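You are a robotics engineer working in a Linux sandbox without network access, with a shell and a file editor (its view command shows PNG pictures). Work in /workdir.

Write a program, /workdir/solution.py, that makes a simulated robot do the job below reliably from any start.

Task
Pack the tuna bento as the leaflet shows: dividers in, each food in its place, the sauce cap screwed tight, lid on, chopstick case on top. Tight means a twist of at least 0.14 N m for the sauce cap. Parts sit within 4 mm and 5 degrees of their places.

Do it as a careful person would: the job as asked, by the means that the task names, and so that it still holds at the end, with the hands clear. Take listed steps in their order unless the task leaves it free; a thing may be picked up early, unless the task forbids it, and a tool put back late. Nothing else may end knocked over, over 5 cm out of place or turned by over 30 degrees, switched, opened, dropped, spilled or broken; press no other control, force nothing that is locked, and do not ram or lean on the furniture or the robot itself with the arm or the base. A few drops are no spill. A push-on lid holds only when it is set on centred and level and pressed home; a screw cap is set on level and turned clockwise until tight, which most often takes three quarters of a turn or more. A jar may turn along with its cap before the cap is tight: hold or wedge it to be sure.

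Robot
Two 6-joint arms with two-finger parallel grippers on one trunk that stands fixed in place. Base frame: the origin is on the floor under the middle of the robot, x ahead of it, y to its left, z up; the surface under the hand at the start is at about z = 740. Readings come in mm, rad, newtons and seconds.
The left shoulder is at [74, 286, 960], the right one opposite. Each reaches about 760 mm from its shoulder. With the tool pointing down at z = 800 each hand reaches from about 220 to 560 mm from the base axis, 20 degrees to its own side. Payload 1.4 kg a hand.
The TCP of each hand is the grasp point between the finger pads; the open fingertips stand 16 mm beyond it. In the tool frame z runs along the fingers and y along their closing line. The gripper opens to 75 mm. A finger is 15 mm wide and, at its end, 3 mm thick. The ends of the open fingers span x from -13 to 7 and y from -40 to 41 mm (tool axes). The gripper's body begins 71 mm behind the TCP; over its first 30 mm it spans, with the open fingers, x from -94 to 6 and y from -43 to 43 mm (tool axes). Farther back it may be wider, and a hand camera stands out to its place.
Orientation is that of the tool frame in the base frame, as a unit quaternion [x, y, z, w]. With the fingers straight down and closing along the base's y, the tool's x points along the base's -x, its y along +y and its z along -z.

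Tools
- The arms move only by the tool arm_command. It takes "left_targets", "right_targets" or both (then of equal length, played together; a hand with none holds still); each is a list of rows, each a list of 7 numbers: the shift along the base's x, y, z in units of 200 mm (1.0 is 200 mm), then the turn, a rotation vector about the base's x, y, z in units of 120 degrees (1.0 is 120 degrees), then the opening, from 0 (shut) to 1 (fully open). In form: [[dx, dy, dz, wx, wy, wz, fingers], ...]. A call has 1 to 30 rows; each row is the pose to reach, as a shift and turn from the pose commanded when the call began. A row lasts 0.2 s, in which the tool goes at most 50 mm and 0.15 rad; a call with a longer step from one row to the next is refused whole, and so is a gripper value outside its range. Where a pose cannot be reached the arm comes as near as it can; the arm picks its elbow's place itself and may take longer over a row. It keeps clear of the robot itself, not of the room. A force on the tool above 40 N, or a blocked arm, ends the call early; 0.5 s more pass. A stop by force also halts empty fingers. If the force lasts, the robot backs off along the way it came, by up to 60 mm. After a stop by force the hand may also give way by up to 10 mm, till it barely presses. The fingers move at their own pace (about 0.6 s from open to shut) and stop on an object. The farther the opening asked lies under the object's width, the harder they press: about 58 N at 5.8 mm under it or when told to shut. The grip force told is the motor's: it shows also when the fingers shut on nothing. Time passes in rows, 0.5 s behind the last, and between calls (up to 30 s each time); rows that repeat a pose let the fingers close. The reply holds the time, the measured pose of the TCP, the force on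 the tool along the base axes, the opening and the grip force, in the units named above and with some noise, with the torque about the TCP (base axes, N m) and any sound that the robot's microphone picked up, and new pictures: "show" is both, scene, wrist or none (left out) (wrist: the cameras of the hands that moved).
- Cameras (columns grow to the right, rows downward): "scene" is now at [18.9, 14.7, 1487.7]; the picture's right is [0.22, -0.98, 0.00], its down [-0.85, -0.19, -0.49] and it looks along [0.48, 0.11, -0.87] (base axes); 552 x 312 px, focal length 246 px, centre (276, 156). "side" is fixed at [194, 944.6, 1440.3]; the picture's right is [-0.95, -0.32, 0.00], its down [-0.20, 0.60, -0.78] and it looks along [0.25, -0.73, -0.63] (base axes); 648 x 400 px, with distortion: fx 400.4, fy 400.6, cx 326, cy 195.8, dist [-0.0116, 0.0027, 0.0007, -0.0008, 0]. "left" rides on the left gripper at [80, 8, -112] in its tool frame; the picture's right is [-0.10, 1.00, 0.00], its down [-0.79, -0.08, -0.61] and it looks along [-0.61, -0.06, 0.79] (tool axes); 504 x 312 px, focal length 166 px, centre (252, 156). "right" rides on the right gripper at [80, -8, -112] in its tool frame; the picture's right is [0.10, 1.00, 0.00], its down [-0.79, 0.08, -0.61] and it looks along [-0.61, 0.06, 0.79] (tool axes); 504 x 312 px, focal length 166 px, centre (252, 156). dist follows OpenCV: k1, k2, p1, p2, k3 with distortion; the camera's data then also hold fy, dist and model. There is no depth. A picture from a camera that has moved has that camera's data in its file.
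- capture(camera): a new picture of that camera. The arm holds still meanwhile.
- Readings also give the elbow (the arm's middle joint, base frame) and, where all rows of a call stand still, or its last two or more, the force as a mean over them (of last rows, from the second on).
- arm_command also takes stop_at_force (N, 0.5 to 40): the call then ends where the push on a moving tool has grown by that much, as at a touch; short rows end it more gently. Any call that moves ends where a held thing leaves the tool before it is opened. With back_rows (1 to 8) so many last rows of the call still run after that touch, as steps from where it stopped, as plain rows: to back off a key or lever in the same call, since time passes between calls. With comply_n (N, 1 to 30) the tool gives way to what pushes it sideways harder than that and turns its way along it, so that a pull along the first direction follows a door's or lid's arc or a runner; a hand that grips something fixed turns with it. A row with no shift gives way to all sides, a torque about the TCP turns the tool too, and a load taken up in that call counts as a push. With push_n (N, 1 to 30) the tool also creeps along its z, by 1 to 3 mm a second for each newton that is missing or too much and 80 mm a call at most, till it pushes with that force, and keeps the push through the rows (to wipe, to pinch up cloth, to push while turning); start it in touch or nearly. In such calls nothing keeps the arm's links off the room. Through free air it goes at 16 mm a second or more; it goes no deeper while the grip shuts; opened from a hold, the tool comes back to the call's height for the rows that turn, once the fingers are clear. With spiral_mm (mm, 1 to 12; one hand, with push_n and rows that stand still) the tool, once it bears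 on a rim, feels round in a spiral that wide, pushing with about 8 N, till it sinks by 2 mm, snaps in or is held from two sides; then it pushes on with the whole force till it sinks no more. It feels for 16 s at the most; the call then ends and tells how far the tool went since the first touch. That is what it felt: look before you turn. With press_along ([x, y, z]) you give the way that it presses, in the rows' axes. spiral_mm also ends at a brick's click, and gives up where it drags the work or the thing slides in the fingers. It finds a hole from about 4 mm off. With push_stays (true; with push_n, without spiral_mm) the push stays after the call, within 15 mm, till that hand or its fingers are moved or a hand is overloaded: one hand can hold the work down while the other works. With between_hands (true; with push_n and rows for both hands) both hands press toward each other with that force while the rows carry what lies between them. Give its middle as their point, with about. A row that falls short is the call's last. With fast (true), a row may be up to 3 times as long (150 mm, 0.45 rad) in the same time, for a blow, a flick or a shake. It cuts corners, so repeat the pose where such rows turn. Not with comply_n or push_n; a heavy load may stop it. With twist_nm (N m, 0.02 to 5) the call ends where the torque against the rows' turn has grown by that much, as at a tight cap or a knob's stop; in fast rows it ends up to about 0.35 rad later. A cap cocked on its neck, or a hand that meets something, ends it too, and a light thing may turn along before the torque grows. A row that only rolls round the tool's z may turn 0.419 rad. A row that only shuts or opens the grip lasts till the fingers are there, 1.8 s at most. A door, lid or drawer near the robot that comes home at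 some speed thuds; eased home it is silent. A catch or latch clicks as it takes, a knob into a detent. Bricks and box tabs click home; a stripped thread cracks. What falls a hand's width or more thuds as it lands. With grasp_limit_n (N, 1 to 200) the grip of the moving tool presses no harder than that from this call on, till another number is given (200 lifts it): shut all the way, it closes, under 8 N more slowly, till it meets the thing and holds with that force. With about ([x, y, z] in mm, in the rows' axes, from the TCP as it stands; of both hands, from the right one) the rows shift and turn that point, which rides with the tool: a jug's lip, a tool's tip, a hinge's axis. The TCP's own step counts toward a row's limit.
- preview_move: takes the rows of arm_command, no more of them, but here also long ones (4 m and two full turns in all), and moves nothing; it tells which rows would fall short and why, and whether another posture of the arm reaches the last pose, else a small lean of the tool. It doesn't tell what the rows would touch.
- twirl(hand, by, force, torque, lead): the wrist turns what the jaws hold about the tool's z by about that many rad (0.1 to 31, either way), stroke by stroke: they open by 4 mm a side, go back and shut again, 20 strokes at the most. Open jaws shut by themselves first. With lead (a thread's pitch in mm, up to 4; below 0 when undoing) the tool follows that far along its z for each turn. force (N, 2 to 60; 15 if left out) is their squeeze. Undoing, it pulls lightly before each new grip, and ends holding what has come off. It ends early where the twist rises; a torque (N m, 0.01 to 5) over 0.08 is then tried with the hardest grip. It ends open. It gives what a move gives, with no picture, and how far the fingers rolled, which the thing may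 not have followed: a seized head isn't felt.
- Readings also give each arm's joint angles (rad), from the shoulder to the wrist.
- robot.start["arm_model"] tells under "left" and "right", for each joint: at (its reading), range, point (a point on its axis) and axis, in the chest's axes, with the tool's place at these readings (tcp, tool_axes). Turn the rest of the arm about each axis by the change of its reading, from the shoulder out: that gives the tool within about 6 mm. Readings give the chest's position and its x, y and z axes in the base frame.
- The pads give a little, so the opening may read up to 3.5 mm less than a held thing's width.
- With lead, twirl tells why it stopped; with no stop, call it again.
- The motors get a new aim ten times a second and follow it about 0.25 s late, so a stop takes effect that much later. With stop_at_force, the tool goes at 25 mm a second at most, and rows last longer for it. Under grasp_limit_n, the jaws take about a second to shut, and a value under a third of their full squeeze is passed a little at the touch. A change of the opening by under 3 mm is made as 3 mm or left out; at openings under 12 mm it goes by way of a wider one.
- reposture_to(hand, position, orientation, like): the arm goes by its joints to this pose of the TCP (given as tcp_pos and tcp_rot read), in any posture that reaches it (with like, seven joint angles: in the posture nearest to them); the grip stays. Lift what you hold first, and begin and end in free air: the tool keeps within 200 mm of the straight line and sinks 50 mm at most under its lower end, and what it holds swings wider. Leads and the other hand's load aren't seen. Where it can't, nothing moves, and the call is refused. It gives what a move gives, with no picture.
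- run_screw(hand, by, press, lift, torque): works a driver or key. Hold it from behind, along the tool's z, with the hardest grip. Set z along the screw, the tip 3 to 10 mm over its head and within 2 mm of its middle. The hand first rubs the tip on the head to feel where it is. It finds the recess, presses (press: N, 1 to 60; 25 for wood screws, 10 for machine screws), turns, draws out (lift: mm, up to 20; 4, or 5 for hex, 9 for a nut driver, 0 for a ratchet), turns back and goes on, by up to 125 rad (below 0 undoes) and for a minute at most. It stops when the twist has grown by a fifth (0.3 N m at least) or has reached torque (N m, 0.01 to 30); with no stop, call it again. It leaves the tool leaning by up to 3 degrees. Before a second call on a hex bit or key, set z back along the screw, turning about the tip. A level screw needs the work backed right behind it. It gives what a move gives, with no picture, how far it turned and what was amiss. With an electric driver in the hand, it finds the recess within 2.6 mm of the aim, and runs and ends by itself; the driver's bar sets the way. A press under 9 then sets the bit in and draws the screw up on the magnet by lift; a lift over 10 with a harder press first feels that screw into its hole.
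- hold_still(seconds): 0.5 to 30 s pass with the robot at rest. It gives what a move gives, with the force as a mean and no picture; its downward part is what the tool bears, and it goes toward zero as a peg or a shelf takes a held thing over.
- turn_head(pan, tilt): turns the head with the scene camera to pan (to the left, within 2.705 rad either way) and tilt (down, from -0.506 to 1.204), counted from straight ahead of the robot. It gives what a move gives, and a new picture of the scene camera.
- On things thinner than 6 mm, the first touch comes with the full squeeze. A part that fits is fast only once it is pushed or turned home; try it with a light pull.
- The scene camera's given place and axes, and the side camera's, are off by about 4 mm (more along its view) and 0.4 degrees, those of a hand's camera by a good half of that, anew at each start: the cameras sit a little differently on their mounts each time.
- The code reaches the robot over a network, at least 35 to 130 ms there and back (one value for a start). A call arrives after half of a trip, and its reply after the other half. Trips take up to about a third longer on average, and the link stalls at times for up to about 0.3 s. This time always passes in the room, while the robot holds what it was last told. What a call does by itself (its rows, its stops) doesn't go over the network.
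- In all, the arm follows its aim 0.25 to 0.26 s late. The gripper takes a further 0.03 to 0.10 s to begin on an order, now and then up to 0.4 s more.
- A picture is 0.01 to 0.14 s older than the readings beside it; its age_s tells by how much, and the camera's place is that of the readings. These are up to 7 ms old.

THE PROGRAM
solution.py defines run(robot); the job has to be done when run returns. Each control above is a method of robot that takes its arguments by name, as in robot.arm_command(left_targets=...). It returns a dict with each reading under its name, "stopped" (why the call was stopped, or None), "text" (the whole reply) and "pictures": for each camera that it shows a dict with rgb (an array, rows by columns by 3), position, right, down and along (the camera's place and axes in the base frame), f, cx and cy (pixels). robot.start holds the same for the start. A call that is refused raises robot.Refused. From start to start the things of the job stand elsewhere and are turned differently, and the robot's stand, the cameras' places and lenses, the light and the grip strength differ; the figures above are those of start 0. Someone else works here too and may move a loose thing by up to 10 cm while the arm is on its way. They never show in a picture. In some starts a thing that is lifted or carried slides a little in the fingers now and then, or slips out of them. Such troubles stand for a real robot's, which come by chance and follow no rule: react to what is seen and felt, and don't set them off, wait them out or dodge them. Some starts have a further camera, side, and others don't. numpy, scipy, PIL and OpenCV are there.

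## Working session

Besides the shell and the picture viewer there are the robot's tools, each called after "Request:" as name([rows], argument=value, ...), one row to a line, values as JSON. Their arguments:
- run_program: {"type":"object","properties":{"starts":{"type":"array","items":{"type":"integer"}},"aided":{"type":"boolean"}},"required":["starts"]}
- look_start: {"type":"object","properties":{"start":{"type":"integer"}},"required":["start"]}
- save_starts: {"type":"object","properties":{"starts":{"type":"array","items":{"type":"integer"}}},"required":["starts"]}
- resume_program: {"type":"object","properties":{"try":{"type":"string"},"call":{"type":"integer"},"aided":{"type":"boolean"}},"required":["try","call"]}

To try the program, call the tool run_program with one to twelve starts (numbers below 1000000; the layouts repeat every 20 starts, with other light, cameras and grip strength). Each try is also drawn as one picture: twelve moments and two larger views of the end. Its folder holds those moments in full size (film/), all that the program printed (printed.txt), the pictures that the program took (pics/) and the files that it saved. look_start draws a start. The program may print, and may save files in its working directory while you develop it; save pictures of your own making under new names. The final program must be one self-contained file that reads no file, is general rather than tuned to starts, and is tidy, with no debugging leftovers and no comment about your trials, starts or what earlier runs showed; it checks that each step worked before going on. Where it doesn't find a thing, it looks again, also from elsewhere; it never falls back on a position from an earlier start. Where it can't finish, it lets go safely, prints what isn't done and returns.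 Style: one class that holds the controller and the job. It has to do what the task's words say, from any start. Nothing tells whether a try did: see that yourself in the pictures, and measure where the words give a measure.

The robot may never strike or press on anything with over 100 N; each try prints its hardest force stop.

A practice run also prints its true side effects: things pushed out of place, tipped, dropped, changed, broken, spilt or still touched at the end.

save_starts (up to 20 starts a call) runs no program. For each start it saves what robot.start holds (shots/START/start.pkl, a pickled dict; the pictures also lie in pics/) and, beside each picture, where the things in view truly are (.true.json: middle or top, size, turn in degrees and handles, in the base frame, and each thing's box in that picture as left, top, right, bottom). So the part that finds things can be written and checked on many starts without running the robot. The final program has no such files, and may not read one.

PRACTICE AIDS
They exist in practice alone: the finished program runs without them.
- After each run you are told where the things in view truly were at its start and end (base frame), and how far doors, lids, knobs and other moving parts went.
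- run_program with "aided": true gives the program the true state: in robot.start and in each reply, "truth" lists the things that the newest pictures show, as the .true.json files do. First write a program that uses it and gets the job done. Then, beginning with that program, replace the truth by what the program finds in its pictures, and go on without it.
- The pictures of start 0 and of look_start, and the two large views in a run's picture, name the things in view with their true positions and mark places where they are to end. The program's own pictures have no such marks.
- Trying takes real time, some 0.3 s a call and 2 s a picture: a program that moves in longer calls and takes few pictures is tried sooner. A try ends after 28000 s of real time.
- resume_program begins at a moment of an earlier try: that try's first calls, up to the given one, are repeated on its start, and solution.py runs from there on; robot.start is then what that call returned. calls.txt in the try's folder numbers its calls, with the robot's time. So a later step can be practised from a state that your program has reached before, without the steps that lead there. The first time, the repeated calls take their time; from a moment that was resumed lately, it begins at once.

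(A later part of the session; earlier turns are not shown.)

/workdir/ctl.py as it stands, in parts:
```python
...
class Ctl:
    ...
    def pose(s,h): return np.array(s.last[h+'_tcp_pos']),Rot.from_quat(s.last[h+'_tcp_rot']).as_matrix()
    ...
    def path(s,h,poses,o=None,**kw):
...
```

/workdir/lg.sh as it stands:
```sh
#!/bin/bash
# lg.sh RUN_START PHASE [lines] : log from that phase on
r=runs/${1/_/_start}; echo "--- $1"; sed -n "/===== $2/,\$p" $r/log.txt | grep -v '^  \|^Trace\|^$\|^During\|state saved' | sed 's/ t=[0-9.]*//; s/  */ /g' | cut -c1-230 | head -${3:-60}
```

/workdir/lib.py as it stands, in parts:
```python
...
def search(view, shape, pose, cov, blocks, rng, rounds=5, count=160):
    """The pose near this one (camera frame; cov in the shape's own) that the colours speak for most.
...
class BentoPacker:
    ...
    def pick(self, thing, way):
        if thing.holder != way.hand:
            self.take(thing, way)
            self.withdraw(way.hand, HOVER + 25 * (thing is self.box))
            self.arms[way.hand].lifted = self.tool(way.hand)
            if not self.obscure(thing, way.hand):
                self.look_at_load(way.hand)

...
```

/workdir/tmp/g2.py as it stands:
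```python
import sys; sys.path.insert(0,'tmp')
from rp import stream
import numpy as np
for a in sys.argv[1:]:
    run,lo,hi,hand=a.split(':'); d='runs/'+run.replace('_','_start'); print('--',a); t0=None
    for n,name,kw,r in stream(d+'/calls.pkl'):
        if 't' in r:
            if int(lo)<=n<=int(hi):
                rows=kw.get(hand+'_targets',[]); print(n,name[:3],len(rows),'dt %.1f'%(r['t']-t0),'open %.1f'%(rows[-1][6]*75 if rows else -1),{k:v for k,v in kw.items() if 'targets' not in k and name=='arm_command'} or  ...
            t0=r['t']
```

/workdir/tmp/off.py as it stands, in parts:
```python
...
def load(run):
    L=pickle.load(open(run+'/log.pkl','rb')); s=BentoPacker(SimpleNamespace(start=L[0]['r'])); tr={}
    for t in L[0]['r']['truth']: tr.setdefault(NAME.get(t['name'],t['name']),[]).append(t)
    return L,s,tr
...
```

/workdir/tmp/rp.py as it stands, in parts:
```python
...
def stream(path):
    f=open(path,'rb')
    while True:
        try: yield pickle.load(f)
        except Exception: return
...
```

```bash
cd /workdir && for s in 101 106 107 108 109 112 115 119; do echo == $s; ./lg.sh 042_$s rice 40 | grep -E "PICK|release|SITS|OFF|GAUGE|grasp|stopped|setback" | cut -c1-190; done
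```

```text
== 101
[438] PICK rice ball left [607.7 -17.4 754.5] tilt 0 tool tilt 45 askew 0 open 51/31 cost 1.9/1.9 -> [295.8 49.1 764.5] yaw 10 tilt 0
[453] GAUGE rice ball 30.9 31.0 [0]
[453] grasp miss [ 2.7 0.1 -1.1 0. 1.2 0.2] width 29.8 force 4.5
[462] PICK rice ball left [331.2 29. 764.4] tilt 0 tool tilt 0 askew 0 open 68/48 cost 0.2/1.8 -> [412.1 211.9 774.2] yaw 92 tilt 0
[469] grasp miss [ 0.1 -0.1 1.5 -0.1 0.4 0.1] width 46.5 force 3.5
[483] release [ 0.8 -1.1 2.8 -0.3 -0.2 -0.2] width 46.5 true [ 2. -2. 3.] yaw 0 tilt 1
[487] SITS rice ball [ 2.1 -0.6 0. ] yaw 0.7 tilt 0.0 true [ 3. -1. 0.] yaw 0 tilt 0
[487] PICK rice ball right [ 591.4 -159.9 754.9] tilt 0 tool tilt 25 askew 0 open 39/31 cost 2.3/2.3 -> [259.8 48.4 764.5] yaw 70 tilt 0
[514] GAUGE rice ball 30.9 31.0 [0]
[514] grasp miss [-0.7 -1.5 1.7 -0.1 -0.2 0.1] width 30.2 force 2.8
[523] PICK rice ball left [333.3 26.4 764.5] tilt 0 tool tilt 0 askew 0 open 68/48 cost 0.2/1.6 -> [411.1 248.1 774.3] yaw -89 tilt 0
[534] grasp miss [ 0.8 -0.2 -0.6 0. 0.1 0.3] width 46.0 force 5.3
[544] release [-0.4 0.1 2.8 0.3 0.1 0.1] width 46.0 true [ 3. -1. 3.] yaw 0 tilt 0
[548] OFF rice ball [ 2.8 -0.5 -0. ] yaw -0.7 tilt 0.0 true [ 3. -1. 0.] yaw 0 tilt 0
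[550] SITS tuna [ 0.4 2.2 -0. ] yaw -0.2 tilt 0.0 true [ 0. -1. 0.] yaw 0 tilt 0
[552] SITS rice ball [ 2.8 -0.9 0. ] yaw 0.2 tilt 0.0 true [ 3. -1. 0.] yaw 0 tilt 0
[554] SITS rice ball [ 2.6 -0.4 -0. ] yaw -0.6 tilt 0.0 true [ 3. -1. 0.] yaw 0 tilt 0
[554] PICK ginger cup left [278.5 -21.3 763.1] tilt 0 tool tilt 0 askew 0 open 55/35 cost 0.2/0.6 -> [494.9 332. 772.7] yaw -134 tilt 0
[562] grasp miss [-0.4 0.4 1.5 -0.2 -0.1 -0.2] width 33.1 force 6.8
[572] release [-1.1 -0.3 2.9 -0.1 0.1 0.3] width 33.1 true [1. 0. 2.] yaw 0 tilt 0
[576] SITS ginger cup [ 0.5 -0.4 -0. ] yaw -0.0 tilt 0.0 true [1. 0. 0.] yaw 0 tilt 0
[576] PICK bean cup left [ 323.3 -197.1 763. ] tilt 0 tool tilt 25 askew 0 open 55/35 cost 1.1/3.6 -> [495.9 294.6 772.7] yaw -44 tilt 0
[583] grasp miss [-0.9 1.3 1.4 -0.1 0. 0. ] width 33.4 force 2.9
[602] release [ 0.6 0.8 3.7 0.3 -0.2 0. ] width 32.2 true [ 3. -1. 4.] yaw -0 tilt 1
[606] SITS bean cup [ 2.1 -0.9 0. ] yaw 0.0 tilt 0.0 true [ 3. -1. 0.] yaw -0 tilt 0
[608] SITS ginger cup [ 0.5 -0.3 -0. ] yaw -0.0 tilt 0.0 true [1. 0. 0.] yaw 0 tilt 0
[608] PICK roll left [ 327.8 -113. 761.9] tilt 0 tool tilt 8 askew 0 open 52/32 cost 0.6/0.9 -> [497.8 214.5 771.6] yaw 61 tilt 0
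[617] grasp miss [-0.7 1.5 0.5 -0.1 0.3 -0.1] width 26.4 force 6.1
[631] release [ 0.8 0.3 2.5 0.1 -0.1 0.2] width 26.3 true [ 3. -1. 2.] yaw -0 tilt 0
[635] SITS roll [2.5 0.8 0. ] yaw -0.0 tilt 0.0 true [3. 1. 0.] yaw -0 tilt 0
[635] PICK roll right [ 463.4 -278.8 756.7] tilt 24 tool tilt 24 askew 0 open 52/32 cost 0.2/0.4 -> [332.6 13.9 762. ] yaw 110 tilt 0
[649] grasp miss [ 0. 0.5 -0.4 0.3 0.7 -0.6] width 27.8 force 3.0
[658] PICK roll left [262.4 -37.4 762. ] tilt 0 tool tilt 0 askew 0 open 52/32 cost 0.2/0.4 -> [497. 250.7 771.7] yaw -104 tilt 0
[667] grasp miss [ 0.5 0.2 -0.2 -0.1 0.2 -0. ] width 29.1 force 2.6
[676] release [-1.1 0.3 3.7 0.2 0.3 0.1] width 29.1 true [ 3. -1. 4.] yaw -0 tilt 0
[680] SITS roll [ 2.4 -1.2 0. ] yaw -0.0 tilt 0.0 true [ 3. -1. 0.] yaw -0 tilt 0
[682] SITS bean cup [ 2.2 -0.8 -0. ] yaw 0.0 tilt 0.0 true [ 3. -1. 0.] yaw -0 tilt 0
== 106
[515] PICK rice ball left [691.9 27.7 754.2] tilt 0 tool tilt 46 askew 0 open 51/31 cost 3.8/6.0 -> [ 347.7 -133.1 765.2] yaw -30 tilt 2
[534] grasp miss [ 0.9 0.1 0.8 -0.6 1. 0.4] width 29.8 force 4.3
[544] PICK rice ball left [446.1 126.7 764.5] tilt 0 tool tilt 0 askew 0 open 68/48 cost 0.2/1.7 -> [503.7 513.5 773.9] yaw 102 tilt 0
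[554] grasp miss [-0.7 1.7 -0.2 -0.3 -0.1 -0. ] width 42.8 force 3.3
[565] release [ 0.6 -0.1 1.5 -0.1 0.1 0.1] width 43.5 true [3. 1. 1.] yaw 0 tilt 0
[569] OFF rice ball [ 3.1 -1.7 -0. ] yaw -0.8 tilt 0.0 true [ 3. -1. 0.] yaw 0 tilt 0
[571] OFF rice ball [ 2.9 -2. -0. ] yaw -1.7 tilt 0.0 true [ 3. -1. 0.] yaw 0 tilt 0
[571] PICK rice ball left [502.3 510. 774. ] tilt 0 tool tilt 0 askew 0 open 56/48 cost 1.9/3.0 -> [503.6 513.2 774. ] yaw 102 tilt 0
[582] grasp miss [-0.1 -1.6 0.5 0.2 0. -0.1] width 43.5 force 6.9
[591] release [-0.1 -0.4 2.2 0.1 -0. 0.2] width 43.5 true [2. 2. 3.] yaw 0 tilt 0
[595] OFF rice ball [ 2.8 -1.4 -0. ] yaw -0.3 tilt 0.0 true [3. 0. 0.] yaw 0 tilt 0
[597] OFF rice ball [ 2.3 -2.1 0. ] yaw 0.6 tilt 0.0 true [3. 0. 0.] yaw 0 tilt 0
[597] PICK rice ball left [502.1 510.5 773.9] tilt 0 tool tilt 0 askew 0 open 56/48 cost 1.7/2.7 -> [503.7 513.2 773.9] yaw 102 tilt 0
[604] grasp miss [-0.7 -1.3 1.2 0.5 0.2 0.1] width 43.8 force 5.7
[613] release [-0.6 -0.3 2.3 -0. 0.4 -0.1] width 43.8 true [3. 1. 2.] yaw 0 tilt 1
[617] OFF rice ball [ 3.4 -2.2 0. ] yaw -0.3 tilt 0.0 true [3. 0. 0.] yaw 0 tilt 0
[619] OFF rice ball [ 3.8 -0.2 -0. ] yaw -0.9 tilt 0.0 true [3. 0. 0.] yaw 0 tilt 0
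[619] PICK rice ball left [504.2 509.3 773.9] tilt 0 tool tilt 0 askew 0 open 56/48 cost 1.7/2.6 -> [503.7 513.1 773.9] yaw 102 tilt 0
[626] grasp miss [-0.1 0.8 -2. -0. 0.3 0. ] width 44.0 force 5.6
[635] release [-0.8 -0.4 2.4 -0.4 0.3 0.3] width 43.8 true [1. 1. 3.] yaw 0 tilt 0
[639] SITS rice ball [ 0.8 -1.5 0. ] yaw -1.4 tilt 0.0 true [ 1. -0. 0.] yaw 0 tilt 0
[639] PICK rice ball right [ 661.4 -311.9 761.2] tilt 14 tool tilt 32 askew 0 open 51/31 cost 2.1/4.2 -> [ 347.7 -133.1 764.5] yaw 50 tilt 0
[642] setback 1
[647] PICK rice ball right [ 662.5 -311.7 760.1] tilt 13 tool tilt 33 askew 0 open 51/31 cost 1.9/4.0 -> [ 347.7 -133.1 764.5] yaw 50 tilt 0
[673] arm_command {'stopped': 'stopped in row 3 (right hand): the force on the tool passed its limit at 40 N (the readings are from after the stop); the commanded pose is now the measured on
[681] grasp miss [-1.5 0.2 0.1 -0.2 0.9 -0.3] width 29.5 force 5.6
[690] PICK rice ball left [444.9 126.8 764.5] tilt 0 tool tilt 0 askew 0 open 68/48 cost 0.7/1.8 -> [511.3 477.8 773.9] yaw -78 tilt 0
[702] grasp miss [ 1.2 0.6 1.2 -0. 0.2 0.2] width 45.0 force 7.7
[721] release [-0. 0.4 2.8 -0.2 -0.2 -0.2] width 45.0 true [-0. -0. 2.] yaw 0 tilt 1
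[726] SITS rice ball [-0.2 0.4 0. ] yaw 0.6 tilt 0.0 true [-0. -0. 0.] yaw 0 tilt 0
[728] SITS tuna [ 0.3 -2.8 0. ] yaw -3.5 tilt 0.0 true [-0. -3. 0.] yaw -4 tilt 0
[730] SITS rice ball [ 1.1 -0.5 0. ] yaw -2.3 tilt 0.0 true [ 1. -0. 0.] yaw 0 tilt 0
== 107
[498] PICK rice ball right [533. -13.3 764.6] tilt 0 tool tilt 25 askew 0 open 68/48 cost 1.2/1.7 -> [364.7 -0.3 764.5] yaw 0 tilt 0
[510] grasp miss [-2.5 0.1 -1.4 -0.5 -0.3 0.3] width 46.4 force 3.1
[519] PICK rice ball left [365.2 0.1 764.5] tilt 0 tool tilt 0 askew 0 open 68/48 cost 0.1/2.0 -> [456.1 163.2 774.2] yaw 91 tilt 0
[530] grasp miss [ 0.2 -0.4 -0.1 0.4 0.5 0. ] width 46.0 force 5.8
[546] release [ 0.2 -0.1 2. 0.1 0.2 -0.4] width 46.0 true [ 1. -1. 2.] yaw 0 tilt 1
[550] SITS rice ball [ 0.8 -1. 0. ] yaw -0.3 tilt 0.0 true [ 1. -1. 0.] yaw 0 tilt 0
[550] PICK rice ball right [638.4 5.7 755.2] tilt 0 tool tilt 45 askew 0 open 68/48 cost 4.3/4.7 -> [364.7 -0.3 764.5] yaw 40 tilt 0
[566] grasp miss [ 0. 0. -0.1 -0.1 -0.3 0. ] width 46.4 force 4.4
[575] PICK rice ball left [363.7 -0.2 764.5] tilt 0 tool tilt 0 askew 0 open 51/31 cost 0.1/0.8 -> [364.7 -0.3 764.5] yaw 90 tilt 0
[587] GAUGE rice ball 29.1 31.0 [90]
[587] grasp miss [ 0. 0.8 0.5 0.2 -0.1 0. ] width 27.2 force 7.7
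[597] PICK rice ball left [302.8 325.1 765.5] tilt 90 tool tilt 0 askew 0 open 49/29 cost 0.1/0.6 -> [364.7 -0.3 765.5] yaw 90 tilt 90
[608] grasp miss [-0.8 -1.1 0.2 0.2 -0.3 0. ] width 26.0 force 6.8
[618] PICK rice ball left [300.2 323.4 765.5] tilt 90 tool tilt 33 askew 0 open 68/48 cost 1.5/3.2 -> [364.7 -0.3 767.4] yaw 40 tilt 12
[630] grasp miss [ 0.3 -1.1 -0.4 0.3 -0. -0.1] width 46.8 force 2.8
[639] PICK rice ball left [300.2 329.3 764.4] tilt 0 tool tilt 0 askew 0 open 68/48 cost 0.7/1.6 -> [456. 199.6 774.3] yaw -89 tilt 0
[650] grasp miss [ 0.3 0.2 0. -0.1 0.2 -0.2] width 46.0 force 5.5
[662] release [-0.4 -0.2 0.5 -0. 0.1 0.1] width 46.0 true [ 2. -1. 1.] yaw 0 tilt 0
[666] SITS rice ball [1.9 1. 0. ] yaw -1.2 tilt 0.0 true [2. 0. 0.] yaw 0 tilt 0
[668] SITS tuna [ 2. -0.7 0. ] yaw 0.3 tilt 0.0 true [ 1. -3. 0.] yaw 1 tilt 0
[670] SITS rice ball [ 1.1 -0.6 -0. ] yaw -0.6 tilt 0.0 true [ 1. -1. 0.] yaw 0 tilt 0
[670] PICK ginger cup right [ 366.6 -219.6 762.6] tilt 0 tool tilt 0 askew 0 open 55/35 cost 0.2/0.9 -> [364.7 -0.3 763. ] yaw -25 tilt 0
[682] grasp miss [ 0.2 -0.2 -0.9 -0.2 -0.2 -0. ] width 33.6 force 5.2
[691] PICK ginger cup left [364.5 -0.3 763. ] tilt 0 tool tilt 0 askew 0 open 55/35 cost 0.2/0.6 -> [540.7 282.2 772.7] yaw 16 tilt 0
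[704] grasp miss [-0.9 1.1 -1.9 -0.7 -0.2 -0. ] width 33.6 force 6.6
[719] release [ 1.1 0.4 2.7 -0.1 -0.2 0.2] width 33.6 true [ 0. -1. 2.] yaw 0 tilt 1
[723] SITS ginger cup [ 0.4 -1.8 0. ] yaw -0.0 tilt 0.0 true [ 0. -2. 0.] yaw 0 tilt 0
[723] PICK bean cup right [ 590.6 -239. 757.8] tilt 20 tool tilt 12 askew 0 open 55/35 cost 0.4/1.2 -> [364.7 -0.3 763. ] yaw -125 tilt 0
[739] grasp miss [-0.2 0.6 -0.2 0.3 -0. 0.1] width 32.4 force 3.2
[749] PICK bean cup left [363.7 -0.4 763. ] tilt 0 tool tilt 0 askew 0 open 55/35 cost 0.2/0.5 -> [541.4 244.5 772.6] yaw -59 tilt 0
[761] grasp miss [-0.4 -0. -1.7 0. 0.2 -0.1] width 32.4 force 6.3
[775] release [-0.2 -0.6 0.8 -0.4 -0.1 0. ] width 32.4 true [0. 0. 0.] yaw -0 tilt 1
[779] SITS bean cup [ 0.1 0.7 -0. ] yaw 0.0 tilt 0.0 true [0. 0. 0.] yaw -0 tilt 0
[781] SITS ginger cup [ 0.5 -1.7 0. ] yaw -0.0 tilt 0.0 true [ 0. -2. 0.] yaw 0 tilt 0
[781] PICK roll left [288.5 -30.1 762.2] tilt 0 tool tilt 0 askew 0 open 52/32 cost 0.0/0.5 -> [542.1 164.2 771.4] yaw -164 tilt 0
[794] grasp miss [-0.3 -0.4 -0.3 0.2 0.1 -0.3] width 27.6 force 4.9
[808] release [-0.7 0.5 0.2 0.3 0.1 -0. ] width 27.6 true [ 1. -1. 2.] yaw 0 tilt 0
== 108
[541] PICK rice ball right [711.1 -89.6 754.7] tilt 0 tool tilt 48 askew 16 open 55/31 cost 4.9/7.1 -> [429.5 -60. 765.7] yaw 90 tilt 3
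[557] GAUGE rice ball 31.1 31.0 [0]
[557] grasp miss [-0.8 0.2 -1.2 0.3 -0.1 0.5] width 29.8 force 5.1
[566] PICK rice ball right [425.5 -59.1 764.5] tilt 0 tool tilt 0 askew 0 open 51/31 cost 0.2/2.3 -> [429.5 -60. 764.5] yaw 90 tilt 0
[573] GAUGE rice ball 31.3 31.0 [0]
[573] grasp miss [ 0.5 -0.5 2. 0.2 0.1 0.1] width 29.6 force 6.7
[581] PICK rice ball left [429.5 -59.6 764.5] tilt 0 tool tilt 16 askew 0 open 68/48 cost 1.3/2.5 -> [486.7 512.5 774.7] yaw -75 tilt 0
[590] grasp miss [ 0.4 0.4 -0.9 -0. 0. 0. ] width 46.2 force 6.8
[600] release [ 1.1 0.2 3.2 0.1 -0.1 -0.1] width 46.2 true [4. 1. 3.] yaw 0 tilt 1
[605] OFF rice ball [ 3.8 -0.4 -0. ] yaw -2.6 tilt 0.0 true [5. 0. 0.] yaw 0 tilt 0
[607] OFF rice ball [ 3.7 0.1 -0. ] yaw -2.6 tilt 0.0 true [5. 0. 0.] yaw 0 tilt 0
[607] PICK rice ball left [487.7 509.1 774.7] tilt 0 tool tilt 0 askew 0 open 56/48 cost 2.2/3.1 -> [486.6 512.6 774.7] yaw -75 tilt 0
[618] grasp miss [-0.1 -1.1 1.2 0. 0.1 -0. ] width 45.8 force 6.3
[627] release [ 0.7 -1.1 2.1 -0.1 -0.1 0. ] width 46.0 true [ 4. -1. 2.] yaw 0 tilt 0
[631] OFF rice ball [ 3.8 -1.4 0. ] yaw 0.1 tilt 0.0 true [ 4. -1. 0.] yaw 0 tilt 0
[633] OFF rice ball [ 3.9 -1.5 0. ] yaw -0.7 tilt 0.0 true [ 4. -1. 0.] yaw 0 tilt 0
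[633] PICK rice ball left [486.2 508.4 774.7] tilt 0 tool tilt 0 askew 0 open 56/48 cost 1.7/2.9 -> [486.6 512.5 774.7] yaw -75 tilt 0
[646] grasp miss [ 0.2 1. -0.2 -0.1 0.3 -0.1] width 46.0 force 7.9
[655] release [ 0.7 0.3 3.3 -0. -0.1 0.1] width 46.0 true [2. 1. 3.] yaw 0 tilt 0
[659] SITS rice ball [0.8 0.5 0. ] yaw -0.8 tilt 0.0 true [ 1. -0. 0.] yaw 0 tilt 0
[659] PICK rice ball right [ 716.3 -292.6 754.4] tilt 0 tool tilt 45 askew 0 open 68/48 cost 4.4/6.4 -> [429.5 -60. 764.5] yaw 40 tilt 0
[670] grasp miss [-0.9 0.3 0.9 -0.3 -0.2 0. ] width 46.0 force 6.8
[679] PICK rice ball right [425.6 -63.5 764.5] tilt 0 tool tilt 0 askew 0 open 51/31 cost 0.2/2.3 -> [429.5 -60. 764.5] yaw -90 tilt 0
[686] GAUGE rice ball 31.5 31.0 [0]
[686] grasp miss [-0.6 0.7 2.2 -0.1 -0.1 0.1] width 29.6 force 7.5
[696] PICK rice ball left [433.1 -57.1 764.5] tilt 0 tool tilt 16 askew 0 open 68/48 cost 1.0/2.1 -> [495.9 477.7 774.7] yaw 105 tilt 0
[708] grasp miss [-0.6 0.3 -2. 0.2 -0.3 0. ] width 46.8 force 4.0
[723] release [ 0.1 -0.9 0.9 -0.2 -0.2 0. ] width 46.8 true [-0. 2. 1.] yaw 0 tilt 0
[728] SITS rice ball [-1.3 0.2 0. ] yaw -1.2 tilt 0.0 true [-0. 1. 0.] yaw 0 tilt 0
[730] SITS tuna [ 1.3 -0.6 0. ] yaw -0.1 tilt 0.0 true [ 2. -0. 0.] yaw 0 tilt 0
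[732] SITS rice ball [ 1. -0.3 0. ] yaw -0.6 tilt 0.0 true [ 1. -0. 0.] yaw 0 tilt 0
[732] PICK ginger cup left [326.6 9.2 757. ] tilt 19 tool tilt 11 askew 0 open 55/35 cost 0.2/0.8 -> [433.9 376.7 773. ] yaw -75 tilt 0
[742] grasp miss [-0.6 -0.4 0.4 -0.1 1. -0.1] width 33.8 force 5.9
[776] release [ 0.1 1.2 3.7 0.4 -0.3 -0.1] width 33.6 true [-4. 2. 0.] yaw -0 tilt 0
[780] OFF ginger cup [-4.8 1.2 0. ] yaw -0.0 tilt 0.0 true [-4. 2. 0.] yaw -0 tilt 0
[782] OFF ginger cup [-4.8 1.2 0. ] yaw -0.0 tilt 0.0 true [-4. 2. 0.] yaw -0 tilt 0
[782] PICK ginger cup left [434.2 381.1 773. ] tilt 0 tool tilt 0 askew 0 open 49/35 cost 0.4/0.8 -> [434.3 376.2 773. ] yaw -75 tilt 0
[789] grasp miss [ 1.1 1.4 1.3 -0.6 0. -0.1] width 33.4 force 6.6
== 109
[519] PICK rice ball right [ 557.7 -451.7 754.8] tilt 0 tool tilt 16 askew 0 open 39/31 cost 1.8/3.1 -> [366.5 14.8 764.5] yaw -90 tilt 0
[530] GAUGE rice ball 29.4 31.0 [90]
[530] grasp miss [ 1.1 0.3 0.3 -0.1 0.3 -0.2] width 27.7 force 7.0
[538] PICK rice ball right [366.2 16.2 765.5] tilt 90 tool tilt 35 askew 0 open 68/48 cost 1.8/5.3 -> [366.5 14.8 767. ] yaw 120 tilt 10
[548] grasp miss [-0.9 0.5 -0.8 -0.4 -0. 0.1] width 46.4 force 5.5
[558] PICK rice ball left [365.9 12.6 764.5] tilt 0 tool tilt 0 askew 0 open 68/48 cost 0.2/1.6 -> [449. 199.2 774.1] yaw -89 tilt 0
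[569] grasp miss [ 0.8 -0.3 -1.2 0.2 0.2 0.1] width 46.8 force 3.8
[585] release [-1.1 0.2 1.5 -0.3 -0.1 -0. ] width 46.8 true [ 3. -1. 1.] yaw 0 tilt 1
[589] OFF rice ball [ 2.8 -1. 0. ] yaw 1.1 tilt 0.0 true [ 3. -1. 0.] yaw 0 tilt 0
[591] OFF rice ball [ 2.7 -1.7 0. ] yaw 0.5 tilt 0.0 true [ 3. -1. 0.] yaw 0 tilt 0
[591] PICK rice ball left [450. 202.4 774.1] tilt 0 tool tilt 0 askew 0 open 56/48 cost 1.5/2.5 -> [448.3 199.7 774.1] yaw -90 tilt 0
[605] grasp miss [-0.1 0.2 -1.4 0.1 -0.2 -0.2] width 47.2 force 2.8
[614] release [ 0.1 1. 1.9 -0.1 -0.1 0.1] width 47.2 true [ 3. -1. 3.] yaw 1 tilt 0
[618] OFF rice ball [ 2.8 -1.9 0. ] yaw 1.2 tilt 0.0 true [ 3. -1. 0.] yaw 1 tilt 0
[620] OFF rice ball [ 2.8 -2.1 0. ] yaw 1.0 tilt 0.0 true [ 3. -1. 0.] yaw 1 tilt 0
[620] PICK rice ball left [450. 202.7 774.1] tilt 0 tool tilt 0 askew 0 open 56/48 cost 1.7/2.6 -> [447.9 200. 774.1] yaw -90 tilt 0
[635] grasp miss [-0.2 0.9 -0.3 -0.2 -0.1 -0.2] width 44.6 force 19.7
[648] release [ 0.3 0.7 1.3 0.1 -0.5 -0.2] width 45.7 true [ 1. -1. 2.] yaw 0 tilt 1
[652] SITS rice ball [ 0.3 -0.8 0. ] yaw 1.8 tilt 0.0 true [ 1. -0. 0.] yaw 0 tilt 0
[652] PICK rice ball right [ 706.2 -311.5 754.4] tilt 0 tool tilt 44 askew 10 open 51/31 cost 2.9/4.4 -> [366.5 14.8 765.3] yaw -50 tilt 2
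[660] GAUGE rice ball 31.2 31.0 [10]
[660] grasp miss [-1.2 -1. -0.3 0.3 -0.1 -0.3] width 29.9 force 5.2
[669] PICK rice ball left [365. 12.5 764.5] tilt 0 tool tilt 0 askew 0 open 51/31 cost 0.2/1.6 -> [366.5 14.8 764.5] yaw -90 tilt 0
[682] GAUGE rice ball 31.2 31.0 [0]
[682] grasp miss [ 0.1 0.2 -1.5 -0.2 -0.4 0.2] width 29.5 force 6.9
[691] PICK rice ball left [368.8 15.5 764.5] tilt 0 tool tilt 0 askew 0 open 68/48 cost 0.1/1.6 -> [447.7 235.9 774.3] yaw -90 tilt 0
[698] grasp miss [ 1.2 -1.4 1.6 0.3 0.2 -0. ] width 46.4 force 4.7
[716] release [-0.1 0.5 0.9 0.2 0.1 0.3] width 46.4 true [ 1. -1. 1.] yaw 0 tilt 0
[720] SITS rice ball [ 1. -1. 0.] yaw 0.3 tilt 0.0 true [ 1. -1. 0.] yaw 0 tilt 0
[722] SITS tuna [-0. 1.2 0. ] yaw 0.1 tilt 0.0 true [0. 0. 0.] yaw 0 tilt 0
[724] SITS rice ball [ 1.1 -0.7 -0. ] yaw 1.3 tilt 0.0 true [ 1. -0. 0.] yaw 0 tilt 0
[724] PICK ginger cup right [ 366.3 -216.8 762.8] tilt 0 tool tilt 0 askew 0 open 55/35 cost 0.2/1.7 -> [366.5 14.8 763. ] yaw 10 tilt 0
[736] grasp miss [-0.4 -0.8 -0.1 0.5 -0.1 -0. ] width 33.5 force 3.4
[746] PICK ginger cup left [368.1 13.8 763. ] tilt 0 tool tilt 0 askew 0 open 55/35 cost 0.2/0.5 -> [532.9 318.6 772.9] yaw -120 tilt 0
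[757] grasp miss [-2.6 0.5 -0.6 -0.3 -0.8 0.1] width 33.1 force 6.3
[771] release [ 0.5 -1. 1. -0.3 0.1 -0.1] width 33.1 true [-1. 1. 0.] yaw 0 tilt 0
[775] SITS ginger cup [-1.4 1.2 -0. ] yaw -0.0 tilt 0.0 true [-1. 1. 0.] yaw 0 tilt 0
[775] PICK bean cup right [ 657.2 -442.7 758.9] tilt 25 tool tilt 34 askew 0 open 55/35 cost 1.7/3.1 -> [366.5 14.8 763. ] yaw 175 tilt 0
== 112
[545] PICK rice ball right [ 682.4 -147.6 760.6] tilt 14 tool tilt 39 askew 11 open 57/48 cost 8.1/9.5 -> [361. 9.3 769.4] yaw 40 tilt 11
[567] grasp miss [ 5. 2.3 -1.1 -0.9 2.4 0.5] width 49.4 force 5.1
[577] PICK rice ball left [354.7 11.3 764.5] tilt 0 tool tilt 0 askew 0 open 51/31 cost 0.1/0.6 -> [361. 9.3 764.5] yaw 90 tilt 0
[589] GAUGE rice ball 31.4 31.0 [0]
[589] grasp miss [ 1.6 0.3 0.3 -0.1 0.1 0.1] width 29.6 force 7.0
[598] PICK rice ball left [361.6 7.7 764.5] tilt 0 tool tilt 0 askew 0 open 68/48 cost 0.1/1.6 -> [484.6 509. 774.2] yaw 105 tilt 0
[608] grasp miss [ 0.2 -0.3 -1.1 0.3 0.2 -0. ] width 46.4 force 4.7
[631] release [-1. -0. 1. -0.1 0.1 0. ] width 46.5 true [ 5. -0. 1.] yaw 0 tilt 0
[635] OFF rice ball [ 4.8 -0.2 -0. ] yaw -1.0 tilt 0.0 true [ 5. -0. 0.] yaw 0 tilt 0
[637] OFF rice ball [ 4.8 -0.2 0. ] yaw -0.2 tilt 0.0 true [ 5. -0. 0.] yaw 0 tilt 0
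[637] PICK rice ball left [485.6 504.1 774.2] tilt 0 tool tilt 0 askew 0 open 56/48 cost 1.6/2.4 -> [484.6 508.8 774.2] yaw 105 tilt 0
[648] grasp miss [-0.2 1.1 -0.5 -0.4 0. -0.1] width 46.2 force 5.8
[663] release [-0.8 0.4 2.2 0. -0. 0.6] width 46.2 true [ 2. -0. 3.] yaw 1 tilt 0
[667] SITS rice ball [ 1.5 -1.3 0. ] yaw 0.7 tilt 0.0 true [ 1. -1. 0.] yaw 1 tilt 0
[667] PICK rice ball right [ 684.5 -314.3 754.8] tilt 0 tool tilt 35 askew 0 open 68/48 cost 4.1/4.5 -> [361. 9.3 764.5] yaw 60 tilt 0
[675] grasp miss [ 0.6 0.9 1.6 -0.1 -0.2 0.1] width 46.0 force 7.6
[684] PICK rice ball left [358.7 6. 764.5] tilt 0 tool tilt 0 askew 0 open 51/31 cost 0.2/0.6 -> [361. 9.3 764.5] yaw 90 tilt 0
[699] GAUGE rice ball 31.0 31.0 [0]
[699] grasp miss [-0.2 0. -1.2 -0.1 -0. 0.2] width 29.8 force 4.7
[707] PICK rice ball left [360.6 9.1 764.5] tilt 0 tool tilt 0 askew 0 open 68/48 cost 0.7/1.7 -> [493.8 474.2 774.2] yaw -75 tilt 0
[714] grasp miss [ 0.7 -1.1 1.1 0.4 0.2 0.2] width 45.8 force 7.7
[743] release [ 0.2 -0.3 0.6 -0.2 -0.1 -0.1] width 46.0 true [ 2. -1. 0.] yaw 0 tilt 0
[747] SITS rice ball [ 0.9 -0.5 -0. ] yaw 0.5 tilt 0.0 true [ 2. -1. 0.] yaw 0 tilt 0
[749] SITS tuna [ 1.2 -0.3 -0. ] yaw 0.3 tilt 0.0 true [ 2. -1. 0.] yaw 0 tilt 0
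[751] SITS rice ball [ 1.5 -1. 0. ] yaw 1.0 tilt 0.0 true [ 2. -0. 0.] yaw 1 tilt 0
[751] PICK ginger cup right [517.8 -87.6 762.7] tilt 0 tool tilt 0 askew 0 open 55/35 cost 0.2/0.7 -> [361. 9.3 763. ] yaw 75 tilt 0
[759] grasp miss [-1.1 -1.2 0.6 -0.1 -0.1 -0. ] width 33.2 force 6.7
[768] PICK ginger cup left [359.5 8. 763. ] tilt 0 tool tilt 0 askew 0 open 55/35 cost 0.2/0.6 -> [431.9 372.8 772.7] yaw -75 tilt 0
[782] grasp miss [ 0.3 -1.3 0.8 0.6 0.3 -0. ] width 33.8 force 6.4
[800] release [ 0.1 0.2 1.6 -0.1 -0.2 -0.3] width 33.8 true [-0. 1. 2.] yaw -0 tilt 0
[804] SITS ginger cup [ 0. -1. 0.] yaw -0.0 tilt 0.0 true [ 1. -1. 0.] yaw -0 tilt 0
[804] PICK bean cup right [ 450. -304.9 763. ] tilt 0 tool tilt 0 askew 0 open 55/35 cost 0.1/0.6 -> [361. 9.3 763. ] yaw 0 tilt 0
[812] grasp miss [ 0.7 0.3 -0.5 -0.1 -0.1 0.1] width 31.4 force 20.6
[823] PICK bean cup left [360.4 7.9 763. ] tilt 0 tool tilt 0 askew 0 open 55/35 cost 0.1/0.5 -> [422.9 409.1 772.6] yaw -0 tilt 0
[833] grasp miss [-0.8 0.2 0.5 -0.2 -0.1 0.2] width 33.2 force 3.1
[845] release [ 0. -0.4 1.3 -0.3 0.1 0.2] width 31.9 true [1. 1. 0.] yaw -0 tilt 0
[849] SITS bean cup [ 1. -0.3 -0. ] yaw 0.0 tilt 0.0 true [1. 1. 0.] yaw -0 tilt 0
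[851] SITS ginger cup [-0.3 -0.2 0. ] yaw -0.0 tilt 0.0 true [ 1. -1. 0.] yaw -0 tilt 0
== 115
[608] PICK rice ball left [706.8 19. 755. ] tilt 0 tool tilt 50 askew 10 open 51/31 cost 6.6/7.8 -> [357.2 42.3 767.9] yaw 130 tilt 10
[627] GAUGE rice ball 35.0 31.0 [0]
[627] grasp miss [-1.1 0.9 0.1 0.1 -0. -0.1] width 33.1 force 7.4
[637] PICK rice ball left [355. 41. 764.5] tilt 0 tool tilt 0 askew 0 open 51/31 cost 0.2/0.5 -> [357.2 42.3 764.5] yaw 90 tilt 0
[644] GAUGE rice ball 31.2 31.0 [0]
[644] grasp miss [-0. 1. 1.9 -0.4 0.3 0.1] width 29.3 force 7.5
[652] PICK rice ball left [358.1 42.4 764.5] tilt 0 tool tilt 0 askew 0 open 68/48 cost 0.2/1.6 -> [471.7 572.5 774.7] yaw 120 tilt 0
[662] grasp miss [ 0.4 -0. 0.6 0.2 0.1 0.1] width 46.7 force 2.3
[679] release [-0.9 -0.7 3. -0.3 0. -0.1] width 46.7 true [4. 2. 2.] yaw 0 tilt 1
[683] OFF rice ball [4.4 0.6 0. ] yaw -0.6 tilt 0.0 true [4. 0. 0.] yaw 0 tilt 0
[685] OFF rice ball [4.6 0.5 0. ] yaw -0.5 tilt 0.0 true [4. 0. 0.] yaw 0 tilt 0
[685] PICK rice ball left [474.4 569. 774.6] tilt 0 tool tilt 0 askew 0 open 56/48 cost 1.9/2.6 -> [471.6 572.8 774.6] yaw 121 tilt 0
[692] grasp miss [-1. 0. 0.7 0.2 0.2 0.2] width 46.7 force 3.7
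[710] release [-0.4 -0. 0.8 0.1 0.2 -0.2] width 46.7 true [1. 1. 2.] yaw 0 tilt 0
[714] SITS rice ball [ 0.8 -2. 0. ] yaw -1.6 tilt 0.0 true [ 1. -1. 0.] yaw 0 tilt 0
[714] PICK rice ball right [644.7 -86.9 764.4] tilt 0 tool tilt 35 askew 0 open 51/31 cost 1.6/1.8 -> [357.2 42.3 764.5] yaw 130 tilt 0
[731] grasp miss [-0.8 -0.5 0.1 -0. -0.1 0.1] width 29.3 force 8.0
[740] PICK rice ball left [357.2 41.6 764.5] tilt 0 tool tilt 0 askew 0 open 68/48 cost 0.7/1.8 -> [489.7 541.7 774.6] yaw -59 tilt 0
[751] grasp miss [-0.5 -0. 0. -0.1 0.2 0.1] width 47.1 force 2.0
[761] release [-0.7 0.7 6.6 0.3 0.1 -0. ] width 47.1 true [-1. 1. 1.] yaw 0 tilt 0
[765] SITS rice ball [-1.5 0.8 -0. ] yaw -0.8 tilt 0.0 true [-1. 1. 0.] yaw 0 tilt 0
[767] SITS tuna [ 0.2 -1.2 -0. ] yaw -0.3 tilt 0.0 true [ 0. -1. 0.] yaw 0 tilt 0
[769] SITS rice ball [ 0.8 -1.1 0. ] yaw -1.2 tilt 0.0 true [ 1. -1. 0.] yaw 0 tilt 0
[769] PICK ginger cup right [ 493.4 -282.7 758.9] tilt 20 tool tilt 20 askew 0 open 55/35 cost 0.0/0.3 -> [357.2 42.3 763. ] yaw 180 tilt 0
[777] grasp miss [ 0.7 -0.8 -0.7 0.1 -0.4 0.2] width 33.1 force 6.3
[787] PICK ginger cup left [359.6 42.2 763. ] tilt 0 tool tilt 0 askew 0 open 55/35 cost 0.2/0.6 -> [457.2 427.6 772.9] yaw -59 tilt 0
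[799] grasp miss [-0.3 2. 0. -0.3 -0.1 -0.2] width 33.1 force 6.6
[812] release [-0.1 -0.4 1.9 0. -0.1 0.5] width 33.1 true [-1. 0. 2.] yaw 0 tilt 2
[816] SITS ginger cup [ 0.4 1.5 -0. ] yaw 0.0 tilt 0.0 true [ 0. -0. 0.] yaw 0 tilt 0
[816] PICK bean cup left [363.8 -33.5 762.7] tilt 0 tool tilt 0 askew 0 open 55/35 cost 0.3/0.6 -> [438.5 459.6 772.9] yaw -14 tilt 0
[824] grasp miss [ 1.4 -0.3 0.7 0.2 0.3 -0.2] width 32.7 force 2.8
[836] release [ 0.3 0.1 3.7 0.1 -0.5 0.3] width 32.7 true [1. 2. 4.] yaw -0 tilt 0
[840] SITS bean cup [0.3 0.5 0. ] yaw 0.0 tilt 0.0 true [1. 2. 0.] yaw -0 tilt 0
[842] SITS ginger cup [ 0.1 -0.5 -0. ] yaw 0.0 tilt 0.0 true [ 0. -0. 0.] yaw 0 tilt 0
[842] PICK roll right [ 370.9 -209. 762. ] tilt 0 tool tilt 0 askew 0 open 52/32 cost 0.2/0.4 -> [357.2 30.3 762. ] yaw 0 tilt 0
[855] grasp miss [ 0.1 -0.4 -1. -0.2 0.2 0.1] width 26.2 force 6.3
[864] PICK roll left [356.4 30.8 762. ] tilt 0 tool tilt 0 askew 0 open 52/32 cost 0.2/0.4 -> [397.6 529.2 771.9] yaw -30 tilt 0
== 119
[556] PICK rice ball right [ 621.9 -206.3 763. ] tilt 22 tool tilt 32 askew 0 open 51/31 cost 1.1/2.4 -> [334.2 16.7 766. ] yaw -30 tilt 4
[569] GAUGE rice ball 31.4 31.0 [25]
[569] grasp miss [-1.4 0.5 -2. 0.8 -0.5 -0.6] width 29.8 force 6.2
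[578] PICK rice ball left [334.5 17.5 764.5] tilt 0 tool tilt 0 askew 0 open 68/48 cost 0.7/1.7 -> [535.7 416.4 774.3] yaw -90 tilt 0
[589] grasp miss [ 1. -1.4 1.3 0.2 0.1 0. ] width 46.2 force 6.1
[603] release [ 0.8 0.3 1.6 0.2 -0. 0.2] width 46.2 true [ 4. -0. 1.] yaw 0 tilt 0
[607] OFF rice ball [3.7 0.4 0. ] yaw 0.2 tilt 0.0 true [ 4. -0. 0.] yaw 0 tilt 0
[609] OFF rice ball [4.1 0.4 0. ] yaw -0.5 tilt 0.0 true [ 4. -0. 0.] yaw 0 tilt 0
[609] PICK rice ball left [535.9 412.4 774.3] tilt 0 tool tilt 0 askew 0 open 56/48 cost 1.8/2.6 -> [535.6 416.5 774.3] yaw -90 tilt 0
[630] grasp miss [-0.6 -1.2 0.8 0.1 -0.1 0.2] width 46.2 force 5.9
[639] release [-0.4 0.5 2. 0. -0.2 0.1] width 46.2 true [-1. -0. 2.] yaw 0 tilt 0
[643] SITS rice ball [-1. -0.7 -0. ] yaw -1.1 tilt 0.0 true [-1. -2. 0.] yaw 0 tilt 0
[643] PICK rice ball right [ 505. -452.9 755.1] tilt 0 tool tilt 0 askew 0 open 39/31 cost 0.7/1.7 -> [334.2 16.7 764.5] yaw -90 tilt 0
[665] GAUGE rice ball 29.4 31.0 [90]
[665] grasp miss [ 1. 0.3 1.4 -0.1 0.6 0.1] width 27.8 force 6.4
[673] PICK rice ball right [335.3 16.8 765.5] tilt 90 tool tilt 45 askew 0 open 68/48 cost 3.7/6.7 -> [394.1 16.3 764.5] yaw 120 tilt 0
[683] grasp miss [-0.1 0.5 0.6 -0.4 -0.5 0.1] width 46.8 force 4.1
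[695] PICK rice ball left [392.5 17.5 764.5] tilt 0 tool tilt 0 askew 0 open 68/48 cost 0.2/1.6 -> [535.6 380.9 774.2] yaw -90 tilt 0
[708] grasp miss [-1.2 0.1 -1.5 -0.4 -0.2 0.3] width 46.2 force 6.4
[718] release [-0.4 0.4 2.1 -0. 0.1 0.1] width 46.2 true [-1. 1. 1.] yaw 0 tilt 0
[722] SITS rice ball [-1.2 0.1 0. ] yaw 0.4 tilt 0.0 true [-1. -1. 0.] yaw 0 tilt 0
[724] SITS tuna [ 2.6 1.4 -0. ] yaw 0.2 tilt 0.0 true [2. 1. 0.] yaw 0 tilt 0
[726] SITS rice ball [ 0.1 -1. 0. ] yaw -0.1 tilt 0.0 true [ 0. -2. 0.] yaw 0 tilt 0
[726] PICK ginger cup right [ 395.6 -374.4 763.1] tilt 0 tool tilt 0 askew 0 open 55/35 cost 0.1/1.1 -> [334.2 16.7 763. ] yaw 105 tilt 0
[734] grasp miss [ 0.8 -0.1 0.6 0.3 0.2 0.2] width 33.2 force 1.8
[743] PICK ginger cup left [333.8 17.1 763. ] tilt 0 tool tilt 0 askew 0 open 55/35 cost 0.2/0.5 -> [449.6 299. 772.8] yaw -75 tilt 0
[757] grasp miss [-0.7 -1.5 -0.6 0.2 -0.5 0. ] width 33.0 force 4.5
[772] release [ 0.3 -0.6 1.9 -0.1 0.2 0.4] width 33.0 true [ 0. -1. 2.] yaw -0 tilt 0
[776] SITS ginger cup [-0. -1. 0.] yaw 0.0 tilt 0.0 true [ 0. -1. 0.] yaw -0 tilt 0
[776] PICK bean cup right [ 394.9 -308.8 763.3] tilt 0 tool tilt 0 askew 0 open 55/35 cost 0.1/1.1 -> [334.2 16.7 763. ] yaw 150 tilt 0
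[788] grasp miss [ 0.3 -0.8 -0.6 0.3 -0. 0.1] width 33.5 force 2.9
[796] PICK bean cup left [334. 17.3 763. ] tilt 0 tool tilt 0 askew 0 open 55/35 cost 0.2/0.6 -> [449.6 336.5 772.9] yaw -0 tilt 0
[809] grasp miss [-0.8 -1.5 -0.6 0.3 -0.2 0.1] width 33.0 force 4.7
[826] release [-0.6 0.6 1.6 0.5 0.3 -0. ] width 33.0 true [ 1. -1. 2.] yaw 0 tilt 1
[830] SITS bean cup [ 0.6 -1.3 -0. ] yaw 0.0 tilt 0.0 true [ 1. -1. 0.] yaw 0 tilt 0
[832] SITS ginger cup [-0.2 -1.1 -0. ] yaw 0.0 tilt 0.0 true [ 0. -1. 0.] yaw -0 tilt 0
[832] PICK roll left [ 323.4 -155.5 762.3] tilt 0 tool tilt 8 askew 0 open 52/32 cost 0.8/1.1 -> [450.3 417.2 772. ] yaw 75 tilt 0
```

```bash
cd /workdir && cat > tmp/b2.py <<'E'
import sys,re,glob,pickle; sys.path.insert(0,'tmp'); sys.path.insert(0,'.')
from rp import stream
import numpy as np, collections
from scipy.spatial.transform import Rotation as R
np.set_printoptions(precision=1,suppress=True)
D=collections.defaultdict(list)
for d in sum([sorted(glob.glob(f'runs/{r}_start*')) for r in sys.argv[1:]],[]):
    try: L=open(d+'/log.txt').read().splitlines(); C={c[0]:c[3] for c in stream(d+'/calls.pkl')}
    except Exception as e: continue
    last=None; pick=None
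    for l in L:
        m=re.match(r'\[(\d+)\] t=\d+ +(.*)',l)
        if not m: continue
        n,t=int(m[1]),m[2]; v=lambda s:np.array(s.split(),float)
        if t.startswith('PICK'): pick=(re.match(r'PICK (.*?) (left|right)',t)[1],float(re.findall(r'yaw (-?\d+)',t)[-1]),float(re.search(r'open \d+/(\d+)',t)[1]),v(re.search(r'\[(.*?)\]',t)[1])[2]>770)
        if t.startswith('release'): last=(n,v(re.search(r'\[(.*?)\]',t)[1]))
        m=re.match(r'(SITS|OFF) (.*?) \[(.*?)\]',t)
        if m and last and pick and m[2]==pick[0] and m[2] not in('case',):
            n0,est=last; last=None
            st=sorted(glob.glob(d+'/fan.state'))
            if not st: continue
            S=pickle.load(open(st[0],'rb')); B=S['things'][0].pose@S['front']
            T=R.from_quat(C[n0]['left_tcp_rot']).as_matrix(); off=B[:3,:3]@v(m[3]); o=T.T@off
            D[(m[2],pick[2],'re' if pick[3] else '')].append(o[:2])
for k,x in sorted(D.items()):
    x=np.array(x); print(k,len(x),'mean',x.mean(0),'med',np.median(x,0),'sd',x.std(0))
E
python tmp/b2.py 042 041 040 039 2>&1 | tail -30
```

```text
Traceback (most recent call last):
  File "/workdir/tmp/b2.py", line 23, in <module>
    T=R.from_quat(C[n0]['left_tcp_rot']).as_matrix(); off=B[:3,:3]@v(m[3]); o=T.T@off
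                  ~~~~~^^^^^^^^^^^^^^^^
KeyError: 'left_tcp_rot'
```

```bash
cd /workdir && sed -i "s/T=R.from_quat(C\[n0\]\['left_tcp_rot'\])/T=R.from_quat(next(C[k] for k in range(n0,0,-1) if 'left_tcp_rot' in C.get(k,{}))['left_tcp_rot'])/" tmp/b2.py && python tmp/b2.py 042 041 040 039 2>&1 | tail -30
```

```text
('bean cup', 35.0, '') 8 mean [-0.1  0.2] med [-0.2  0.6] sd [0.8 0.8]
('closed pot', 39.0, 're') 2 mean [1.1 0.8] med [1.1 0.8] sd [1.9 0.4]
('ginger cup', 35.0, '') 8 mean [-0.6  0.2] med [0.2 0.7] sd [1.7 1.1]
('ginger cup', 35.0, 're') 1 mean [-1.1  1.4] med [-1.1  1.4] sd [0. 0.]
('omelette', 42.0, '') 16 mean [-0.4 -0.2] med [-0.3 -0.3] sd [0.9 1.2]
('pot', 36.0, '') 8 mean [0.4 0.3] med [-0.3  0.4] sd [1.5 0.8]
('rice ball', 48.0, '') 16 mean [-1.  -0.2] med [-1.2 -0.2] sd [2.4 0.8]
('rice ball', 48.0, 're') 10 mean [-1.6 -1.3] med [-1.2 -1.4] sd [1.4 0.8]
('roll', 32.0, '') 16 mean [-0.2  0.2] med [-0.   0.2] sd [1.5 0.9]
('roll', 32.0, 're') 1 mean [-1.6 -0.4] med [-1.6 -0.4] sd [0. 0.]
('tuna', 44.0, '') 26 mean [0.2 0. ] med [-0.   0.1] sd [1.3 1.1]
```

```bash
cd /workdir && python tmp/g2.py 042_106:640:681:right | cut -c1-150; grep -n -A3 "^\[64[0-9]\]" runs/042_start106/log.txt | cut -c1-200 | head -12; grep -h -i "hardest\|force stop" runs/042_start106/*.txt | head -3 | cut -c1-300
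```

```text
-- 042_106:640:681:right
640 arm 0 dt 7.9 open -1.0  w 74.8 F 0.1 ft [-0.2, -0.3, -0.6] z 1215.5 
641 arm 20 dt 4.6 open 51.0  w 50.8 F 0.0 ft [-12.1, 0.7, -0.3] z 832.9 
643 arm 8 dt 2.3 open 51.0  w 50.8 F 0.0 ft [1.5, 0.0, -2.4] z 885.6 
644 arm 21 dt 4.9 open 75.0  w 74.8 F 0.0 ft [8.5, 1.4, -1.4] z 817.4 
646 arm 11 dt 3.0 open 75.0  w 74.8 F 0.0 ft [-6.8, 0.7, 0.2] z 843.2 
648 arm 17 dt 4.9 open 51.0  w 49.8 F 0.1 ft [-12.2, 0.8, 0.3] z 837.5 
651 arm 4 dt 1.6 open 51.0  w 49.8 F 0.1 ft [2.6, 0.1, 1.9] z 810.5 
653 arm 3 dt 1.3 open 51.0  w 49.8 F 0.0 ft [-12.2, 0.8, -0.1] z 825.8 
654 arm 3 dt 1.2 open 51.0  w 49.8 F 0.1 ft [4.8, -0.5, 1.5] z 806.2 
655 arm 3 dt 1.2 open 51.0  w 49.8 F 0.0 ft [-12.8, 2.0, 0.4] z 831.6 
656 arm 3 dt 1.2 open 51.0  w 49.8 F 0.0 ft [-5.3, 0.5, 0.2] z 806.9 
657 arm 3 dt 1.1 open 51.0  w 49.8 F 0.1 ft [-10.7, 0.7, 0.0] z 828.2 
658 arm 3 dt 1.2 open 51.0  w 49.8 F 0.0 ft [4.4, -0.7, 1.0] z 812.3 
659 arm 1 dt 0.8 open 51.0  w 49.8 F 0.1 ft [-10.4, 1.6, 0.5] z 812.4 
661 arm 3 dt 1.3 open 51.0  w 49.8 F 0.0 ft [-11.5, 1.7, -1.3] z 823.9 
662 arm 3 dt 1.2 open 51.0  w 49.8 F 0.1 ft [1.9, 0.6, -0.3] z 803.4 
663 arm 3 dt 1.2 open 51.0  w 49.8 F 0.1 ft [-11.4, 0.2, 0.4] z 830.9 
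664 arm 3 dt 1.2 open 51.0  w 49.8 F 0.1 ft [6.7, -0.8, 0.6] z 808.9 
665 arm 3 dt 1.2 open 51.0  w 49.8 F 0.1 ft [-14.1, 1.2, -0.1] z 831.3 
666 arm 3 dt 1.2 open 51.0  w 49.8 F 0.2 ft [10.4, -0.1, 0.2] z 797.2 
668 arm 3 dt 1.3 open 51.0  w 49.8 F 0.1 ft [-13.1, 0.9, -1.1] z 839.2 
669 arm 3 dt 1.4 open 51.0  w 49.8 F 0.1 ft [-5.7, 0.3, 1.3] z 827.3 
670 arm 3 dt 1.1 open 51.0  w 49.8 F 0.1 ft [3.7, -1.1, 0.7] z 797.3 
671 arm 3 dt 1.2 open 51.0  w 49.8 F 0.2 ft [-14.0, 0.8, -0.8] z 824.8 
672 arm 3 dt 1.2 open 51.0  w 49.8 F 0.2 ft [12.3, -0.6, -1.2] z 792.7 
673 arm 3 dt 1.7 open 51.0  w 49.8 F 0.1 ft [12.2, -0.7, -2.1] z 798.6 stopped in row 3 (right hand): the force on the tool passed its limit at 40 N (
675 rep 0 dt 0.9 open -1.0  w 49.8 F 0.0 ft [8.3, -0.3, 0.0] z 799.9 
676 arm 5 dt 1.6 open 51.0  w 49.8 F 0.0 ft [11.6, -1.9, -1.2] z 794.4 
678 arm 3 dt 1.3 open 51.0  w 49.8 F 0.0 ft [12.0, -0.9, -1.2] z 787.5 
679 arm 1 dt 0.8 open 51.0  w 49.8 F 0.1 ft [2.9, -0.1, -1.7] z 787.3 
681 arm 3 dt 2.7 open 0.0 {'grasp_limit_n': 3.5} w 29.5 F 5.6 ft [-2.0, 0.4, 0.7] z 787.8 
134:[642] t=1066  see rice ball  FAILED -0.39 0.31
135:[642] t=1066  see rice ball  FAILED 0.17 0.56
136-placing the rice ball: the rice ball is not where it was
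137:[642] t=1066 setback 1
138:[647] t=1076  look for rice ball [ 661.4 -311.9  761.2] 30 from 643 0.57 tilt 13
139:[647] t=1076 PICK rice ball right [ 662.5 -311.7  760.1] tilt 13 tool tilt 33 askew 0 open 51/31 cost 1.9/4.0 -> [ 347.7 -133.1  764.5] yaw 50 tilt 0
140-[673] t=1105.4 arm_command {'stopped': 'stopped in row 3 (right hand): the force on the tool passed its limit at 40 N (the readings are from after the stop); the commanded pose is now the measured
141-[674] t=1105  see rice ball  FAILED -0.59 0.21
142-[674] t=1105  see rice ball  FAILED -0.37 0.25
stops so far: 1, the hardest at 40 N
```

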